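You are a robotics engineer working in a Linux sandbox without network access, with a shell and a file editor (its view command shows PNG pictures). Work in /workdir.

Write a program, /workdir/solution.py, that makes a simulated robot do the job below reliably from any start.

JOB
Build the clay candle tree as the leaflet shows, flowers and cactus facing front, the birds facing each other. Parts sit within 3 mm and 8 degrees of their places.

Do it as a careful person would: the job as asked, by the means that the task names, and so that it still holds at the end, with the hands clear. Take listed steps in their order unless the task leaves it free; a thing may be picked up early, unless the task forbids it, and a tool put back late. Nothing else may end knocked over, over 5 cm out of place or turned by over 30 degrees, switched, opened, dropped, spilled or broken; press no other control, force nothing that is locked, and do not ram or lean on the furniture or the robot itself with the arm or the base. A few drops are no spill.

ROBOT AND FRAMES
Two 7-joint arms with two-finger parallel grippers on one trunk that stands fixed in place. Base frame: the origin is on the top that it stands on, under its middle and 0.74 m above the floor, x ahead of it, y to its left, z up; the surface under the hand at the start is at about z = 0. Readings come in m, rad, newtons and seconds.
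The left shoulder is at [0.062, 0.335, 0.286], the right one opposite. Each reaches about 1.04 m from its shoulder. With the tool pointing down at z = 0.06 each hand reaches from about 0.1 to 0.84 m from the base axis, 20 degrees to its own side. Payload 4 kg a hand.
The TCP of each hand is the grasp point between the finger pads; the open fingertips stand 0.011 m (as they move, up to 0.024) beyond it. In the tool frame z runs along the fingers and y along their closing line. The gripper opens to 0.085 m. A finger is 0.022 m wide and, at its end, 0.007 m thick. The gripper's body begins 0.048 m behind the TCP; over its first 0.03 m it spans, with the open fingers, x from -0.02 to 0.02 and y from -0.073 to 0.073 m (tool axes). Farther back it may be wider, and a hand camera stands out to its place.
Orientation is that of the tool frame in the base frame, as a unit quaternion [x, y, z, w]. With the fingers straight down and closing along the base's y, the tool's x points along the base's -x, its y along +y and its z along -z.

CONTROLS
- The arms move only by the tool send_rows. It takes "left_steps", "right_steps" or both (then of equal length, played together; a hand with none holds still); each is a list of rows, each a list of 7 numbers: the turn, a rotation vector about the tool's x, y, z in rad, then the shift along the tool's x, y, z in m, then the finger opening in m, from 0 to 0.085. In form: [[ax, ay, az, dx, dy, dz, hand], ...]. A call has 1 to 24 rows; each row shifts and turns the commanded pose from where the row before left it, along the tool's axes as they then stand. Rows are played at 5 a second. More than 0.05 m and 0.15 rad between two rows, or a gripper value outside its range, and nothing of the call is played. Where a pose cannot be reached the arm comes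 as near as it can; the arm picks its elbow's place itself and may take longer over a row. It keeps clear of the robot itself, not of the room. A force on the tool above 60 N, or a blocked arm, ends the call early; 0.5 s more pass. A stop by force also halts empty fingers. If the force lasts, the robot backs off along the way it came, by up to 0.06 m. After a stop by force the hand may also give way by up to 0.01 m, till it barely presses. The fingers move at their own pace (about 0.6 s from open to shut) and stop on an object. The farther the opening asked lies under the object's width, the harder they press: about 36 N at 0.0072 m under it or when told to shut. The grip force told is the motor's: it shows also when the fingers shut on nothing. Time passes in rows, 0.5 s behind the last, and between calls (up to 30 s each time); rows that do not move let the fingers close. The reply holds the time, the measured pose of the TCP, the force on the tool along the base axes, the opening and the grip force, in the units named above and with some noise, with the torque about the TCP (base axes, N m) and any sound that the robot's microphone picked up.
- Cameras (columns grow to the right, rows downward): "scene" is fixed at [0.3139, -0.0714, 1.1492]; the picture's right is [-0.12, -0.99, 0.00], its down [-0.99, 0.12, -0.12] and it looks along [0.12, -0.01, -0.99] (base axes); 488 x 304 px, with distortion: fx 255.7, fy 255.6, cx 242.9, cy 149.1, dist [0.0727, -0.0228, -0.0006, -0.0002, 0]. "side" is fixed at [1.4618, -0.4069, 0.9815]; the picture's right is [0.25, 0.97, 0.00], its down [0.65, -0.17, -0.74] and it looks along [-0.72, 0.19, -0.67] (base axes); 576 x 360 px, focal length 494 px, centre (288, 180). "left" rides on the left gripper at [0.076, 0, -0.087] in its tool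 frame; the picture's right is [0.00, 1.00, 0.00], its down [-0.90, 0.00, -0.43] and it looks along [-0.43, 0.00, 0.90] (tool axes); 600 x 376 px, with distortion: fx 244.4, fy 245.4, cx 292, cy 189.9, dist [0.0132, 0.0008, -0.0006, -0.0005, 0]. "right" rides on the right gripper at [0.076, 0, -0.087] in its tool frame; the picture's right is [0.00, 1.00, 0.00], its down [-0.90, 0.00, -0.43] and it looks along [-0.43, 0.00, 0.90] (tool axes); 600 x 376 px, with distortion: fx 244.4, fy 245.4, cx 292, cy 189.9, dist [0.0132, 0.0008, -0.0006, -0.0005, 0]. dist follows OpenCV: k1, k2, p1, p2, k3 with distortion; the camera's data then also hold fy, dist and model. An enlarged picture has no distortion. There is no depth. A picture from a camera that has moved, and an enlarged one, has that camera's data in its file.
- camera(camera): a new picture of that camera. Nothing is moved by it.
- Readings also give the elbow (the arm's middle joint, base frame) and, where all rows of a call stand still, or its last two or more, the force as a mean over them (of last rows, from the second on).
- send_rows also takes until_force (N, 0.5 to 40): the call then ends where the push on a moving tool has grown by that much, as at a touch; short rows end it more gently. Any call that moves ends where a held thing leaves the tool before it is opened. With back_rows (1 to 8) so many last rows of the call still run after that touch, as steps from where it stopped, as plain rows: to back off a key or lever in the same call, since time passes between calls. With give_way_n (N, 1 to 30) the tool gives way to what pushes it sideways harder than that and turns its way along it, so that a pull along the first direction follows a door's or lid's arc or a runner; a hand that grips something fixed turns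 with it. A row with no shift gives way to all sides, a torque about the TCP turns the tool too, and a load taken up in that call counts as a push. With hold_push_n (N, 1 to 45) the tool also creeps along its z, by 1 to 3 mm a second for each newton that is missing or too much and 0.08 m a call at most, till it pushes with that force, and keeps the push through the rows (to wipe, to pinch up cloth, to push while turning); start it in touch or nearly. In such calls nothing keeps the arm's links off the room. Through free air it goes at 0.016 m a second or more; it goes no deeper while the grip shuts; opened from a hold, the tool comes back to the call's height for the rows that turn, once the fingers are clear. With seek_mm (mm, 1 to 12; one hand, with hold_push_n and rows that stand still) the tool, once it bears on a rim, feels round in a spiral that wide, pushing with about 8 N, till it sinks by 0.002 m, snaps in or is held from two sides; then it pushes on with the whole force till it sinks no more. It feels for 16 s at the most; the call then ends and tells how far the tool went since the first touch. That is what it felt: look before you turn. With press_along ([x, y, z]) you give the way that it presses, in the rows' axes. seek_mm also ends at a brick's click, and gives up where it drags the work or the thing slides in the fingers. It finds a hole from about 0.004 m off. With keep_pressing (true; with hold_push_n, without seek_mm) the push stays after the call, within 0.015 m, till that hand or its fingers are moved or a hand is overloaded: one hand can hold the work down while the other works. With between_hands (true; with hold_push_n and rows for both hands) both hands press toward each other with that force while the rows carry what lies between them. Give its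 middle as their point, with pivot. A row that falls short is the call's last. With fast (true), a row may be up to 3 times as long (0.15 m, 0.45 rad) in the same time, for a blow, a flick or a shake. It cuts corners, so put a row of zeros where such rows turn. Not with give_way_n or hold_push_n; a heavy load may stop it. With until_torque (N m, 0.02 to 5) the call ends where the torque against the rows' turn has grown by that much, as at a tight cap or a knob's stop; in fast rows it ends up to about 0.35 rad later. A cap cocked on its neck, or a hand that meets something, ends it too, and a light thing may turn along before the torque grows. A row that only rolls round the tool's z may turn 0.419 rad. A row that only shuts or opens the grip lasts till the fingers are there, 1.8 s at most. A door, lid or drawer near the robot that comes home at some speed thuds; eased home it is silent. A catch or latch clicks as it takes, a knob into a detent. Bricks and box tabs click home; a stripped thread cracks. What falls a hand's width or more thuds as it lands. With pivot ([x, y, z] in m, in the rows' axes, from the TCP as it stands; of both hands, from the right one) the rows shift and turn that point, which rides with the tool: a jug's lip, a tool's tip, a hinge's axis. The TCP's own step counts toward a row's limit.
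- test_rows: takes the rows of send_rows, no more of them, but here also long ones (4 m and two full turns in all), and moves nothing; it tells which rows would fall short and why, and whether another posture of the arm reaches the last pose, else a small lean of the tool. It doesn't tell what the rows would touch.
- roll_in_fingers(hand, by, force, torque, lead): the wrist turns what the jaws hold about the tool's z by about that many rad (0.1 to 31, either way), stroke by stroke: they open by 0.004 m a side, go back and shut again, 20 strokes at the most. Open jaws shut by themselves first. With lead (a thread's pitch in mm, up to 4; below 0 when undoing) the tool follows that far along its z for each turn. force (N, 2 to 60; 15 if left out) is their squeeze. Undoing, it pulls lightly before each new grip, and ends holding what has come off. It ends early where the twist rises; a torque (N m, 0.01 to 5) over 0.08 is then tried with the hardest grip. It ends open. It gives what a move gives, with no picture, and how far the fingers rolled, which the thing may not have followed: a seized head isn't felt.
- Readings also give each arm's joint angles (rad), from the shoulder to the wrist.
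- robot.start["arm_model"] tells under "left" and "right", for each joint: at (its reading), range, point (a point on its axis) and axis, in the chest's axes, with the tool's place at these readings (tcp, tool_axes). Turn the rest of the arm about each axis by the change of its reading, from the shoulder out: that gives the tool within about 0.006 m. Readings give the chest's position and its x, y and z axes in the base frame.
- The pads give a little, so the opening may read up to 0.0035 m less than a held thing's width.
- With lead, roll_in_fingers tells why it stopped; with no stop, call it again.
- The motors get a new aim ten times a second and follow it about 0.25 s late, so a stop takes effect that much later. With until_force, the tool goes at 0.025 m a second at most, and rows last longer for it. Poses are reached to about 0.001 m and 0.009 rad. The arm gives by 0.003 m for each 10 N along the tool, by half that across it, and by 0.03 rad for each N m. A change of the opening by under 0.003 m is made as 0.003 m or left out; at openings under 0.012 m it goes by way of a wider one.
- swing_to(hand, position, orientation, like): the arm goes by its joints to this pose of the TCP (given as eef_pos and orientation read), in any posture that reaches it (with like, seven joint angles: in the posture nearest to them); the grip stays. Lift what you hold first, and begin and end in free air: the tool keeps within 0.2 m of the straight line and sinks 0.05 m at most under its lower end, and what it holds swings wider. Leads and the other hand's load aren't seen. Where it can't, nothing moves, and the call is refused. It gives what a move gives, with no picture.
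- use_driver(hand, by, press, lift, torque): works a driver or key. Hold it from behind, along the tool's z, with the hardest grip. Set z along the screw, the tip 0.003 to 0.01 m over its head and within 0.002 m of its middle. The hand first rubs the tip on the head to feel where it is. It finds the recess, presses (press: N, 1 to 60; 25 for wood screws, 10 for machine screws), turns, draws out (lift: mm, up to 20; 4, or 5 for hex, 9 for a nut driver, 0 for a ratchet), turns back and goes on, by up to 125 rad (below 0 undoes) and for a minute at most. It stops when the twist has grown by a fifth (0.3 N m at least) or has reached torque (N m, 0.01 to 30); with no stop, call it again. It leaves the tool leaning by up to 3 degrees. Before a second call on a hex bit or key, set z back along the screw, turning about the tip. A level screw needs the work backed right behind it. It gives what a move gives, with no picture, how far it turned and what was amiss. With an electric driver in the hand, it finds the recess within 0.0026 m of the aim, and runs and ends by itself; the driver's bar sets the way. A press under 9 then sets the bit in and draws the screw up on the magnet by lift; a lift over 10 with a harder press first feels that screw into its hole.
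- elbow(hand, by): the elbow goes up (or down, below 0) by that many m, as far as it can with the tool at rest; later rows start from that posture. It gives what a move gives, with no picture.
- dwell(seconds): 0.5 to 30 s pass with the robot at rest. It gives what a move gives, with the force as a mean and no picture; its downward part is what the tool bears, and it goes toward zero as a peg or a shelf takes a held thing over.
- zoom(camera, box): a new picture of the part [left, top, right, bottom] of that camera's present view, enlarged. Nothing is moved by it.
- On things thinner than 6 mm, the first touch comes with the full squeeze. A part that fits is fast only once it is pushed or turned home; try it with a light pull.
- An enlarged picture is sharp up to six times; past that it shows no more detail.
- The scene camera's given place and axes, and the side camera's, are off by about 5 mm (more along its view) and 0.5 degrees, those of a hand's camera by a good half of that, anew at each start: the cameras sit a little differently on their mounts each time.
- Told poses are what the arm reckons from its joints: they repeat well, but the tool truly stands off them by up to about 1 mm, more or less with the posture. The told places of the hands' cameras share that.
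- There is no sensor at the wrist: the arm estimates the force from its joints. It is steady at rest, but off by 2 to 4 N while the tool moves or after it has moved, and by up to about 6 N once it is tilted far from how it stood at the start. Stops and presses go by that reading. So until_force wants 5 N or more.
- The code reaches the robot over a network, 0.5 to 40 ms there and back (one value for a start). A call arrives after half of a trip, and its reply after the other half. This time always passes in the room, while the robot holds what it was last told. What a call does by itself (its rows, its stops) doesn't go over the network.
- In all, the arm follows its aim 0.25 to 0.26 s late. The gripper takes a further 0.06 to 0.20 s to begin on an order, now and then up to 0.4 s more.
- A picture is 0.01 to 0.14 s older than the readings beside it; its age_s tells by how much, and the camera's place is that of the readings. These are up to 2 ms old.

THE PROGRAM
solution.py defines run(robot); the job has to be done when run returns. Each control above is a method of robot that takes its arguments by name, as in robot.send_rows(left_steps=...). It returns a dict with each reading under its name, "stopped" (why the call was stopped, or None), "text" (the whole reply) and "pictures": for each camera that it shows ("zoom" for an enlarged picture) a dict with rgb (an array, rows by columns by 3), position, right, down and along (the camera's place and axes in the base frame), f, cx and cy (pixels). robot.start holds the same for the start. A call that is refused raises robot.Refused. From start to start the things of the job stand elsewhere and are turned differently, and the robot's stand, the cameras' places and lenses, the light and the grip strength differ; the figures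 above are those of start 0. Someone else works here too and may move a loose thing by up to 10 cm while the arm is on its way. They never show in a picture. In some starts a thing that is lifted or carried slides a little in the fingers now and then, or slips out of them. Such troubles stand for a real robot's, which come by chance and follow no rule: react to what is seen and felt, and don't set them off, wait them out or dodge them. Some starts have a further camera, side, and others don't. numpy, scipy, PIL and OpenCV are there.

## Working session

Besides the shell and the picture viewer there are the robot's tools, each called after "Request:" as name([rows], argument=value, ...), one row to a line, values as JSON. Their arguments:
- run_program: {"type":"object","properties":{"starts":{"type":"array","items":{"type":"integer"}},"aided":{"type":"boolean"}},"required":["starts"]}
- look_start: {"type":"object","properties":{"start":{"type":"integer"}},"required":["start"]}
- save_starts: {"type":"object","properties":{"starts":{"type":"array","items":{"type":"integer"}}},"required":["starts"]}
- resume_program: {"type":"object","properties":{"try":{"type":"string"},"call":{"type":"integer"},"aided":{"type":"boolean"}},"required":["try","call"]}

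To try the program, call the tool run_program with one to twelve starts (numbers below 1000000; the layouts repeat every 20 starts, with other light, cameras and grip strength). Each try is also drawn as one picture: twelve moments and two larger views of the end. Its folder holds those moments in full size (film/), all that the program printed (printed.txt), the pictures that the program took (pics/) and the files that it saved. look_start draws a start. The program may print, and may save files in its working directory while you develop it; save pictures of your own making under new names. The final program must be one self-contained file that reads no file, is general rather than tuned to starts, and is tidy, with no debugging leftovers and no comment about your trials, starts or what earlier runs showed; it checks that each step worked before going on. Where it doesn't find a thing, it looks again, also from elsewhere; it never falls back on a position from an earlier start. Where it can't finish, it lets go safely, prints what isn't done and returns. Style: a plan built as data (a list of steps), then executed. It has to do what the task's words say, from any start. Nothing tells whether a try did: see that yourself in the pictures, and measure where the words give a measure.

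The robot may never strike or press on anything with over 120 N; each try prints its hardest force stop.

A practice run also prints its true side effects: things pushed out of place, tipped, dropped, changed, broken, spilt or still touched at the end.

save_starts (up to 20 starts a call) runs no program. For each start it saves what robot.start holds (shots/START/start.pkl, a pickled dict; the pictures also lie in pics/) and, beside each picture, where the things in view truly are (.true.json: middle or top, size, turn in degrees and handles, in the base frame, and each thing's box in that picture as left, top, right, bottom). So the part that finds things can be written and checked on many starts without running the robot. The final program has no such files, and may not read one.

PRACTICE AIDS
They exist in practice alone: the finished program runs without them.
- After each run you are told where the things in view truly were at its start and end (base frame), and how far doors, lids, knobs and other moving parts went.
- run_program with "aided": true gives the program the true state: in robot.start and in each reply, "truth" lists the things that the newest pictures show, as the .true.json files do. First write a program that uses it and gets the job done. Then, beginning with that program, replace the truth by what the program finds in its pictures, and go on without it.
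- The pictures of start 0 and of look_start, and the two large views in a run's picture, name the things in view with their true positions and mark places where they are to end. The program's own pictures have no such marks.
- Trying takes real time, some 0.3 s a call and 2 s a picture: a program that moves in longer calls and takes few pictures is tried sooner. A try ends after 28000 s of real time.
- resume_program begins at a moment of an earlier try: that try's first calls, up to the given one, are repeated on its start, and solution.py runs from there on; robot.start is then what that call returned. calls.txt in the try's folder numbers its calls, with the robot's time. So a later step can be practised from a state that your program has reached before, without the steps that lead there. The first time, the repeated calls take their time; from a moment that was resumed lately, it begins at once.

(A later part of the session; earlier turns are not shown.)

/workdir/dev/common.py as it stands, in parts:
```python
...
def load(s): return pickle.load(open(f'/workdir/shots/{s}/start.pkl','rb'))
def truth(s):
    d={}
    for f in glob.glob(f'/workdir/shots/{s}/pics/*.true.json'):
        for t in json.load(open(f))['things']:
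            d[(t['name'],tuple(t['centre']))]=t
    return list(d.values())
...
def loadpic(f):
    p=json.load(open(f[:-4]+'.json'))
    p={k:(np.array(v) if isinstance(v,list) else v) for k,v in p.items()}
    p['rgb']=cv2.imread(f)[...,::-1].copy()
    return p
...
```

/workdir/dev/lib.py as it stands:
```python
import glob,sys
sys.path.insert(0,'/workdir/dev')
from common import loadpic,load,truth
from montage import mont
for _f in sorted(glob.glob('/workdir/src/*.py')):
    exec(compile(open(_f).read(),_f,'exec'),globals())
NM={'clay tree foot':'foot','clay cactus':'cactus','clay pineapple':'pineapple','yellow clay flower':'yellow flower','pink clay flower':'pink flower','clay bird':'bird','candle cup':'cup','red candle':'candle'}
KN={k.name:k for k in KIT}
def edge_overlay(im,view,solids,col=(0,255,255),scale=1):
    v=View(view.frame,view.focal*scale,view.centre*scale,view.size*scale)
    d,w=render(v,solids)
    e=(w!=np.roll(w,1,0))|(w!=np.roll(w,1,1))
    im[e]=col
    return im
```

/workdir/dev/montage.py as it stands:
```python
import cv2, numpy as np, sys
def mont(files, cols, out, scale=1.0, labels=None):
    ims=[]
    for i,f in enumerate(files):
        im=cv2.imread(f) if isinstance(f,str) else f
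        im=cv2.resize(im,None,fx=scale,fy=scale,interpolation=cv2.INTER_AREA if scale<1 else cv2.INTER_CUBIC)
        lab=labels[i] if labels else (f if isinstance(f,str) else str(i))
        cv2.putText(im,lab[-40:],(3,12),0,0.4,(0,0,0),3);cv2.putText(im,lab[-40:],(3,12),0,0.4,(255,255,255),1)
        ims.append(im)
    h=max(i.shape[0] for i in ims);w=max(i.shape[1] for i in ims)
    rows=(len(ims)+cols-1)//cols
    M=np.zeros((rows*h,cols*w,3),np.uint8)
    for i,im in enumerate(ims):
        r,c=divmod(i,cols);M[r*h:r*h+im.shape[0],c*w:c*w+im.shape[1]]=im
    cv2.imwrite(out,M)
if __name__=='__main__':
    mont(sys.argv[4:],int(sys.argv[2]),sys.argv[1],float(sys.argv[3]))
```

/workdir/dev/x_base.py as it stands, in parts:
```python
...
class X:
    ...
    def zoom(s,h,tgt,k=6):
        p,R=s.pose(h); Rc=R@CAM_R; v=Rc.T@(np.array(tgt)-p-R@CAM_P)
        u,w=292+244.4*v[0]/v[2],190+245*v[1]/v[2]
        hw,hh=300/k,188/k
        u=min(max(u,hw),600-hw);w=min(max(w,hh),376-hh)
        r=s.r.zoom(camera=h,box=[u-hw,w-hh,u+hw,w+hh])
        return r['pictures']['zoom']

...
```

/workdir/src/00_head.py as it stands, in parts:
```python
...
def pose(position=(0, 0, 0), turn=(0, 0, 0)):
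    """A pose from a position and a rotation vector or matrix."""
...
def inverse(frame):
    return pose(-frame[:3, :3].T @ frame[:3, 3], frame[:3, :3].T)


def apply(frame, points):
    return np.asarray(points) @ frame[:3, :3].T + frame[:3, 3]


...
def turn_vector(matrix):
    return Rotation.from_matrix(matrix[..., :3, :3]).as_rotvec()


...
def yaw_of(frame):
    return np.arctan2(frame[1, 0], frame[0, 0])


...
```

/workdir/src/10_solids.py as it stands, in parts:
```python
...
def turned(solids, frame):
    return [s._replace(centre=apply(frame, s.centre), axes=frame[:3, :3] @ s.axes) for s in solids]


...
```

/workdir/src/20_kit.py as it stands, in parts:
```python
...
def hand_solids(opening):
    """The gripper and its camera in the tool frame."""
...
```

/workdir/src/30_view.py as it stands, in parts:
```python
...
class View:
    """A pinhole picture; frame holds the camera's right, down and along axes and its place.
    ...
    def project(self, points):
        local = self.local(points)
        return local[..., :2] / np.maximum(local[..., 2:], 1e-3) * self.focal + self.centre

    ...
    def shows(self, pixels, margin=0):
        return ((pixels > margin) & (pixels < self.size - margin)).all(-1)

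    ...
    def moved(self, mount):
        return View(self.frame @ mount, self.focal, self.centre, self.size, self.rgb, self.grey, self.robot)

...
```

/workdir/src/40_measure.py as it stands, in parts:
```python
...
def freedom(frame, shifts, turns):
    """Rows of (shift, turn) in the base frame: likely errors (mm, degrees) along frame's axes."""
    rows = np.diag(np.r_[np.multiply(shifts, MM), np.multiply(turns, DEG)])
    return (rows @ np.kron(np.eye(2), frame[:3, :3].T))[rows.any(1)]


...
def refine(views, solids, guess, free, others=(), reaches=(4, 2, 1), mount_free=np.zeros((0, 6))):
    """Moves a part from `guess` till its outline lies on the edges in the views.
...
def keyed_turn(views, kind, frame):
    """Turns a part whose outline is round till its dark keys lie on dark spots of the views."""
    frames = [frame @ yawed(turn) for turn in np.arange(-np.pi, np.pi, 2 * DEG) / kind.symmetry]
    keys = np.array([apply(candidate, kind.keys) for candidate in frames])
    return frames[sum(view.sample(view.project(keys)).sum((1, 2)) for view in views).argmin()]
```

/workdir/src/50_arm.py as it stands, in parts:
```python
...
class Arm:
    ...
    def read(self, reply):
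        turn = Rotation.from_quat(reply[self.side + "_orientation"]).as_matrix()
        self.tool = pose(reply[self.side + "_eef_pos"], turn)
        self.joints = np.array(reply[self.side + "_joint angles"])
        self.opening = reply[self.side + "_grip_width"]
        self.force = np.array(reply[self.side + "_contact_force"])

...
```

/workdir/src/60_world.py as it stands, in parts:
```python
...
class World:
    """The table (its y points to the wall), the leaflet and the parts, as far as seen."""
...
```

View /workdir/start0/pics/000_side.png

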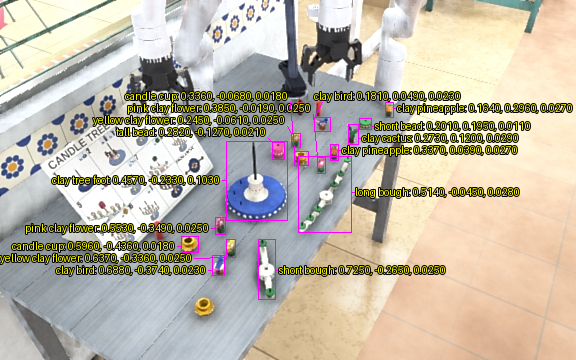

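View /workdir/start0/pics/000_scene.png

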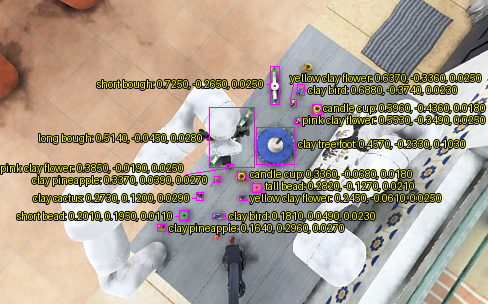

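```bash
cd /workdir && ls runs/002_start9/pics | head -50; ls runs/005_start9/pics | wc -l; cat runs/005_start9/calls.txt | awk '{print $1,$2,$4}' | tr '\n' ';' | head -c 3000; echo; cat runs/005_start9/printed.txt | head -c 3000
```

```text
000_left.json
000_left.png
000_right.json
000_right.png
000_scene.json
000_scene.png
000_side.json
000_side.png
001_zoom.json
001_zoom.png
002_zoom.json
002_zoom.png
003_zoom.json
003_zoom.png
004_zoom.json
004_zoom.png
005_zoom.json
005_zoom.png
006_right.json
006_right.png
80
1 1.6 send_rows;2 2.8 send_rows;3 13.0 swing_to;4 14.2 send_rows;5 14.2 zoom;6 14.2 zoom;7 14.3 zoom;8 14.3 zoom;9 14.4 zoom;10 14.4 zoom;11 14.5 zoom;12 14.5 zoom;13 14.6 zoom;14 15.9 send_rows;15 26.7 swing_to;16 38.5 swing_to;17 39.3 send_rows;18 39.3 zoom;19 39.4 zoom;20 39.4 zoom;21 40.6 send_rows;22 40.6 zoom;23 40.7 zoom;24 41.8 send_rows;25 41.9 zoom;26 41.9 zoom;27 55.5 swing_to;28 56.6 send_rows;29 56.6 zoom;30 56.7 zoom;31 57.8 send_rows;32 57.9 zoom;33 59.0 send_rows;34 59.0 zoom;35 61.4 swing_to;36 62.3 send_rows;37 75.9 swing_to;38 77.7 send_rows;39 79.4 send_rows;40 80.5 send_rows;41 81.9 send_rows;42 81.9 zoom;43 83.9 send_rows;44 97.3 swing_to;45 97.3 zoom;46 99.5 send_rows;47 99.5 zoom;48 101.7 send_rows;49 104.6 send_rows;50 104.6 zoom;51 122.4 swing_to;52 124.4 send_rows;53 126.1 send_rows;54 127.2 send_rows;55 129.9 send_rows;56 131.4 send_rows;57 148.7 swing_to;58 150.5 send_rows;59 152.2 send_rows;60 153.3 send_rows;61 154.7 send_rows;62 154.7 zoom;63 156.7 send_rows;64 161.2 swing_to;65 161.2 zoom;66 163.4 send_rows;67 163.4 zoom;68 165.7 send_rows;69 168.6 send_rows;70 168.7 zoom;71 170.4 swing_to;72 172.3 send_rows;73 174.3 send_rows;74 175.2 send_rows;75 177.9 send_rows;76 179.8 send_rows;77 181.3 swing_to;78 183.2 send_rows;79 184.8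 send_rows;80 186.4 send_rows;81 187.8 send_rows;82 187.8 zoom;83 189.7 send_rows;84 194.1 swing_to;85 194.2 zoom;86 196.3 send_rows;87 196.3 zoom;88 198.5 send_rows;89 201.4 send_rows;90 201.5 zoom;91 203.7 swing_to;92 205.6 send_rows;93 207.4 send_rows;94 208.5 send_rows;95 210.4 send_rows;96 211.4 send_rows;97 215.2 swing_to;98 217.1 send_rows;99 218.6 send_rows;100 220.2 send_rows;101 221.6 send_rows;102 221.6 zoom;103 223.6 send_rows;104 228.6 swing_to;105 228.6 zoom;106 230.8 send_rows;107 230.8 zoom;108 233.1 send_rows;109 236.1 send_rows;110 236.1 zoom;111 238.5 swing_to;112 240.5 send_rows;113 242.2 send_rows;114 243.3 send_rows;115 245.3 send_rows;116 246.0 send_rows;
right t 1.6 err [ 0.1  0.6 -0.1] [ 0.    -0.002  0.   ] q [-0.466, 0.236, 0.3, 1.216, -0.07, 1.698, -2.393] F [-1.2, 0.8, -1.0] []
left t 2.8 err [0.2 0.  0.1] [ 0.002 -0.002 -0.002] q [0.745, 0.422, -0.188, 1.189, 0.077, 1.536, 2.22] F [0.7, 0.7, -1.0] []
right swing t 13.0 err [ 0.3 -0.5 -0. ] q [-0.161, 0.696, -0.023, 0.867, 0.363, 1.868, 0.897] None
right t 14.2 err [-0.8  0.8 -0.1] [ 0.0035 -0.0082 -0.0007] q [-0.162, 0.74, -0.028, 1.11, 0.351, 1.609, 0.794] F [0.6, -0.1, 2.1] []
right t 15.9 err [-0.8 -0.2 -0. ] [-0.0016  0.0072  0.0018] q [-0.157, 0.707, -0.009, 0.684, 0.374, 2.026, 0.967] F [0.4, -0.5, -0.2] []
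left swing t 26.7 err [-0.2 -0.1  0.1] q [0.138, 0.504, -0.01, 1.452, -1.192, 1.279, -1.272] None
right swing t 38.5 err [-0.3  0.2  0. ] q [0.41, 0.48, 0.709, 1.246, -0.307, 1.522, -2.887] None
grip 0.0851 0.0 39.3
grip 0.0451 0.0 40.6
grip 0.0199 0.1 41.8
right swing t 55.5 err [ 0.2 -0.3 -0.2] q [-0.028, 0.436, -0.037, 1.223, 0.014, 1.482, 1.56] None
grip 0.0851 0.0 56.6
grip 0.0451 0.1 57.8
grip 0.0199 0.0 59.0
left swing t 61.4 err [ 0.2  0.4 -0.2] q [0.449, 0.668, 0.016, 1.37, -1.33, 1.012, -1.274] None
grip 0.0399 0.0 62.3
right swing t 75.9 err [ 0.4 -0.1 -0.3] q [0.017, 0.396, 0.024, 1.384, -0.007, 1.361, -2.911] None
right t 77.7 err [-0.9  0.7  0.6] [ 0.0002 -0.002  -0.0037] q [0.075, 0.648, 0.113, 1.745, -0.101, 0.752, -2.82] F [-0.4, 1.3, 1.3] []
right t 79.4 err [-0.5  0.6 -0.1] [-0.0022  0.0018 -0.0037] q [0.103, 0.747, 0.159, 1.772, -0.183, 0.639, -2.749] F [0.1, -0.2, 2.1] []
grip 0.0199 37.6 80.5
HELD flower 0.0199 37.6 [-0.2, -0.1, 2.2]
right t 81.9 err [ 0.  -0.6  0.4] [-0.002  -0.0002  0.0045] q [0.119, 0.672, 0.187, 1.749, -0.175, 0.738, -2.763] F [0.1, 0.0, -1.6] []
right t 83.9 err [0.  0.5 0.2] [-0.0005  0.004  -0.0037] q [0.162, 0.387, 0.251, 1.304, -0.094, 1.464, -2.829] F [-0.1, -0.2, -0.6] []
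right swing t 97.3 err [ 0.2  0.2 -0.1] q [-0.031, 0.435, -0.052, 1.227, 0.024, 1.478, 1.548] None
right t 99.5 err [0.1 0.2 0.2] [ 0.0051 -0.0005 -0.0002] q [-0.646, 0.738, -0.25, 1.276, -0.799, 1.693, 2.122] F [1.5, -1.6, -2.8] []
right t 101.7 err [ 0.6 -0.2  0.1] [-0.0014  0.0014 -0.0028] q [-0.031, 0.435, -0.044, 1.225, 0.017, 1.48, 1.564] F [-0.2, 0.7, 0.1] []
right t 104.6 err [-0.3  0.3  0. ] [-0.004 -0.002  0.002] q [-0.216, 0.459, -0.36, 1.22, 0.154, 1.489, 3.019] F [-0.1, -0.2, -0.4] []
right swing t 122.4 err [-0.1  0.3 -0.3] q [0.031, 0.386, 0.047, 1.302, -0.016, 1.457, -2.897] None
right t 124.4 err [0.6 0.8 0.1] [-0.0018 -0.0022  0.0065] q [0.093, 0.689, 0.14, 1.754, -0.14, 0.707, -2.796] F [0.0, 0.2, 0.5] []
right t 126.1 err [ 0.6 -0.7  0.3] [-0.0022  0.0018 -0.0037] q [0.112, 0.747, 0.176, 1.77, -0.201, 0.644, -2.731] F [0.3, 0.0, 1.0] []
grip 0.0399 0.1 127.2
right t 129.9 err [-1.1  1.3 -1. ] [ 0.0005 -0.004  -0.0037] q [0.173, 0.393, 0.26, 1.398, -0.103, 1.361, -2.822] F [0.5, 0.1, 0.3] []
grip 0.0399 0.1 131.4
right swing t 148.7 err [-0.4  0.  -0.3] q [-0.166, 0.661, -0.063, 0.939, 0.042, 1.5
```

View /workdir/dev/ref.png

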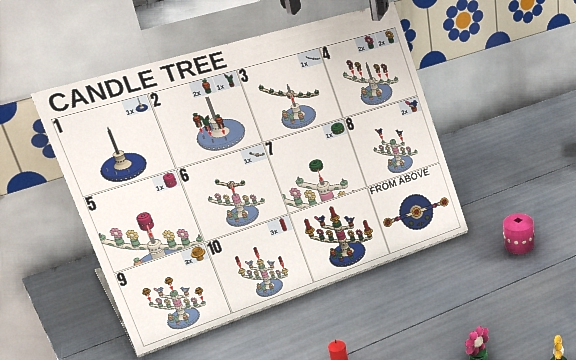

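```bash
cd /workdir/dev && sed -n 1,60p bundle.py; python3 -c "
from common import *
for t in truth(9): print(t['name'],t['centre'],t['yaw'],t.get('size'))"; python3 - <<'E'
import json,glob
print(open('/workdir/runs/005_start9/pics/'+sorted(__import__('os').listdir('/workdir/runs/005_start9/pics'))[10]).read()[:900])
E
```

```text
import sys,re,glob,pickle,json; sys.path.insert(0,'/workdir/dev')
from common import loadpic,load,truth
from montage import mont
G={}
for f in ('00_head','10_solids','30_view'): exec(open(f'/workdir/src/{f}.py').read(),G)
globals().update({k:v for k,v in G.items() if not k.startswith('__')})
SRC=open('/workdir/dev/shapes_t.py').read()
PAT=re.compile(r'~(\d+\.?\d*)')
P0=np.array([float(m) for m in PAT.findall(SRC)]);cnt=iter(range(999))
CODE=compile(PAT.sub(lambda m:f'_P[{next(cnt)}]',SRC),'s','exec')
def build(P):
    g=dict(G);g['_P']=P;exec(CODE,g);return g['SHAPES']
def write(P,f,mark):
    it=iter(P);open(f,'w').write(PAT.sub(lambda m:mark+('%.1f'%next(it)).rstrip('0').rstrip('.'),SRC))
NM={'clay tree foot':'foot','clay cactus':'cactus','clay pineapple':'pineapple','yellow clay flower':'yellow flower','pink clay flower':'pink flower','clay bird':'bird','candle cup':'cup'}
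def fingers(g):
    dy=37-(85.4-g)/2;tip=11+np.sqrt(57.49**2-dy**2)-44
    return both_ways(box(UNKNOWN,(0,g/2+3.8,tip-18.75),(11.5,4.3,19.2))+box(UNKNOWN,(0,g/2+10,tip-25),(8.5,5,19))+box(UNKNOWN,(0,g/2+18,tip-48),(15,17,11)))+box(UNKNOWN,(0,0,-70),(20,70,24))
CAM=None
def pics():
    out=[]
    for run in sys.argv[2:]:
        for f in sorted(glob.glob(f'/workdir/runs/{run}*/pics/*zoom.png')):
            out.append((f,loadpic(f)))
    return out
if __name__=='__main__':
    d=load(9)
    mounts={h:inverse(pose(d[h+'_eef_pos'],Rotation.from_quat(d[h+'_orientation']).as_matrix()))@told_frame(d['pictures'][h]) for h in('left','right')}
    objs=[[NM.get(t['name'],t['name']),pose([*t['centre'][:2],0])@yawed(t['yaw']*DEG)] for t in truth(9)]
    objs+=[['candle',pose([0.585,-0.545,0])]]
    V=[]
    for f,p in pics():
        n=f.split('/')[-1][:3];run=f.split('/')[-3][:3]
        if run=='003': h=0
        elif run=='006': h=1
        else: h=int(len([v for v in V if v['run']=='004'])<9)
        rgb=p['rgb'].reshape(-1,3).astype(float)
        V.append(dict(p=p,h=h,run=run,f=run+'_'+n,T=told_frame(p),grey=np.array([[160,172,182.],[150,152,160.]][h]),d=np.zeros(6)))
    HE=[np.zeros(6),np.zeros(6)];P=P0.copy()
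    try: HE,objs,ds=pickle.load(open('/workdir/dev/b.pkl','rb'));[v.update(d=ds.get(v['f'],np.zeros(6))) for v in V]
    except FileNotFoundError: pass
    D=lambda x:pose(x[:3],x[3:])
    for it,(reach,shape) in enumerate(eval(sys.argv[1])):
        S=build(P);dS=[]
        if shape:
            for i in range(len(P)):
                Q=P.copy();Q[i]+=0.01;dS.append(build(Q))
        no,nv=len(objs),len(V);N=12+3*no+6*nv+len(P)
        H=np.zeros((N,N));b=np.zeros(N);ims=[];allr=[]
        for vi,v in enumerate(V):
            view=View.of(v['p'],v['T']@D(HE[v['h']])@D(v['d']),v['grey'])
            placed=[turned(S[k],T) for k,T in objs];fing=turned(fingers(85.3),v['T']@inverse(mounts[['left','right'][v['h']]]))
            im=np.ascontiguousarray(v['p']['rgb'][...,::-1]).copy();im=cv2.resize(im,None,fx=1.5,fy=1.5,interpolation=cv2.INTER_CUBIC)
            for oi,(k,T) in enumerate(objs):
                c=view.local(T[:3,3])
                if c[2]<0.05 or view.focal/c[2]<1400: continue
                e=outline(view,placed[oi],[s for j in range(no) if j!=oi for s in placed[j]]+fing,120000)
                if e is None: continue
                uv=view.project(e.points);rr=max(2,int(reach*view.focal/c[2]/1000))
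                off,w=find_edges(view,e,uv,rr)
clay tree foot [0.396, -0.221, 0.103] 51.0 [0.166, 0.166, 0.205]
long bough [0.455, -0.091, 0.028] 134.0 [0.326, 0.038, 0.057]
tall bead [0.312, -0.421, 0.021] -28.0 [0.038, 0.038, 0.042]
short bough [0.731, -0.4, 0.025] 137.0 [0.17, 0.038, 0.049]
short bead [0.546, -0.095, 0.011] -18.0 [0.038, 0.038, 0.022]
clay cactus [0.281, -0.054, 0.029] 14.0 [0.039, 0.02, 0.058]
clay pineapple [0.199, 0.147, 0.027] -5.0 [0.025, 0.025, 0.054]
clay pineapple [0.071, -0.111, 0.027] 135.0 [0.025, 0.025, 0.054]
yellow clay flower [0.53, -0.329, 0.025] -167.0 [0.034, 0.02, 0.049]
yellow clay flower [0.159, -0.109, 0.025] 130.0 [0.034, 0.02, 0.049]
pink clay flower [0.529, -0.42, 0.025] 149.0 [0.034, 0.02, 0.049]
pink clay flower [0.22, 0.013, 0.025] -176.0 [0.034, 0.02, 0.049]
clay bird [0.627, -0.408, 0.023] 161.0 [0.055, 0.02, 0.045]
clay bird [0.126, 0.018, 0.023] 120.0 [0.055, 0.02, 0.045]
candle cup [0.659, -0.259, 0.018] 177.0 [0.042, 0.042, 0.036]
candle cup [0.265, -0.158, 0.018] 22.0 [0.042, 0.042, 0.036]
{"position": [0.6151, -0.4343, 0.2763], "right": [0.6424, -0.7664, -0.0015], "down": [-0.4749, -0.3997, 0.7841], "along": [-0.6014, -0.503, -0.6207], "f": 1217.2, "cx": 755.6, "cy": 197.6, "age_s": 0.038}
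```

```bash
cd /workdir/dev && export OMP_NUM_THREADS=1 OPENBLAS_NUM_THREADS=1 && cat > t5.py <<'E'
from lib import *
import time,pickle
d=load(9);arms=[Arm(h,d) for h in('left','right')];w=World(arms)
HE,objs,ds=pickle.load(open('b.pkl','rb'))
foot=[T for k,T in objs if k=='foot'][0]
print('ref',foot[:3,3].round(4),yaw_of(foot)/DEG,np.round(np.array(HE)*1000,1))
for run,h,sel in(('003',0,slice(None)),('004',0,slice(0,9)),('004',1,slice(9,None))):
    vs=[]
    for f in sorted(glob.glob(f'/workdir/runs/{run}*/pics/*zoom.png'))[sel]:
        v=View.of(loadpic(f),np.array([[160,172,182.],[150,152,160.]][h]))
        v.robot=turned(hand_solids(85),v.frame@inverse(arms[h].mount))
        sh=v.shows(v.project(apply(foot,FOOT.points))).mean()
        if sh>0.5: vs.append(v);print(f[-12:],round(sh,2),v.eye.round(2),round(v.focal))
    if not vs: continue
    t=time.time()
    mf=freedom(np.eye(4),(3,3,4),(.4,.4,.4))
    g=pose(foot[:3,3]+(0.006,-0.005,0))
    fr=freedom(np.eye(4),(15,15,0.5),(0.1,0.1,0))
    fit=refine(vs,FOOT.solids,g,fr,(),(12,6,3),mf)
    k=keyed_turn([v.moved(fit.mount) for v in vs],FOOT,fit.pose)
    print(fit.pose[:3,3].round(4),fit.agreement,yaw_of(k)/DEG,np.round(fit.mount[:3,3]*1000,1),np.round(turn_vector(fit.mount)*1000,1))
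    fit2=refine([v.moved(fit.mount) for v in vs],FOOT.solids,k,freedom(np.eye(4),(5,5,0.5),(0.1,0.1,3)),(),(3,2,1),mf)
    m=fit.mount@fit2.mount
    print(fit2.pose[:3,3].round(4),fit2.agreement,yaw_of(fit2.pose)/DEG,np.round(m[:3,3]*1000,1),np.round(turn_vector(m)*1000,1),time.time()-t)
E
python3 t5.py
```

```text
ref [ 0.3959 -0.2206  0.    ] 50.9609234804131 [[ 1.7  2.9  2.4 -3.4 -1.8 -5.5]
 [-2.3  3.3  5.2  2.4  0.2  3.3]]
006_zoom.png 1.0 [ 0.32 -0.2   0.44] 735
007_zoom.png 0.5 [ 0.32 -0.2   0.44] 1469
008_zoom.png 0.56 [ 0.32 -0.2   0.44] 1468
010_zoom.png 0.98 [ 0.27 -0.08  0.4 ] 735
012_zoom.png 0.57 [ 0.27 -0.08  0.4 ] 1469
014_zoom.png 0.95 [0.39 0.   0.3 ] 735
019_zoom.png 0.95 [ 0.42 -0.    0.3 ] 735
[ 3.965e-01 -2.210e-01  2.000e-04] 0.7271656618573157 49.99971852701407 [4.3 3.3 1.7] [ -4.  -11.6   8.7]
[ 3.963e-01 -2.207e-01  1.000e-04] 0.879138754490698 50.962782487368834 [2.5 3.2 3.1] [-2. -3. -5.] 0.892240047454834
055_zoom.png 0.99 [0.61 0.06 0.15] 297
060_zoom.png 0.99 [0.56 0.1  0.15] 296
064_zoom.png 0.57 [0.59 0.04 0.14] 979
098_zoom.png 0.98 [0.35 0.03 0.19] 491
102_zoom.png 0.98 [0.52 0.   0.19] 491
[ 0.3972 -0.2206 -0.    ] 0.7204085404008748 49.99999656352007 [3.8 2.7 2.8] [-3.8 -4.3 -5.4]
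[ 0.3974 -0.2206 -0.    ] 0.8824926738404059 50.992184967633946 [4.  2.3 3. ] [-5.  -4.6 -4.8] 0.48035550117492676
```

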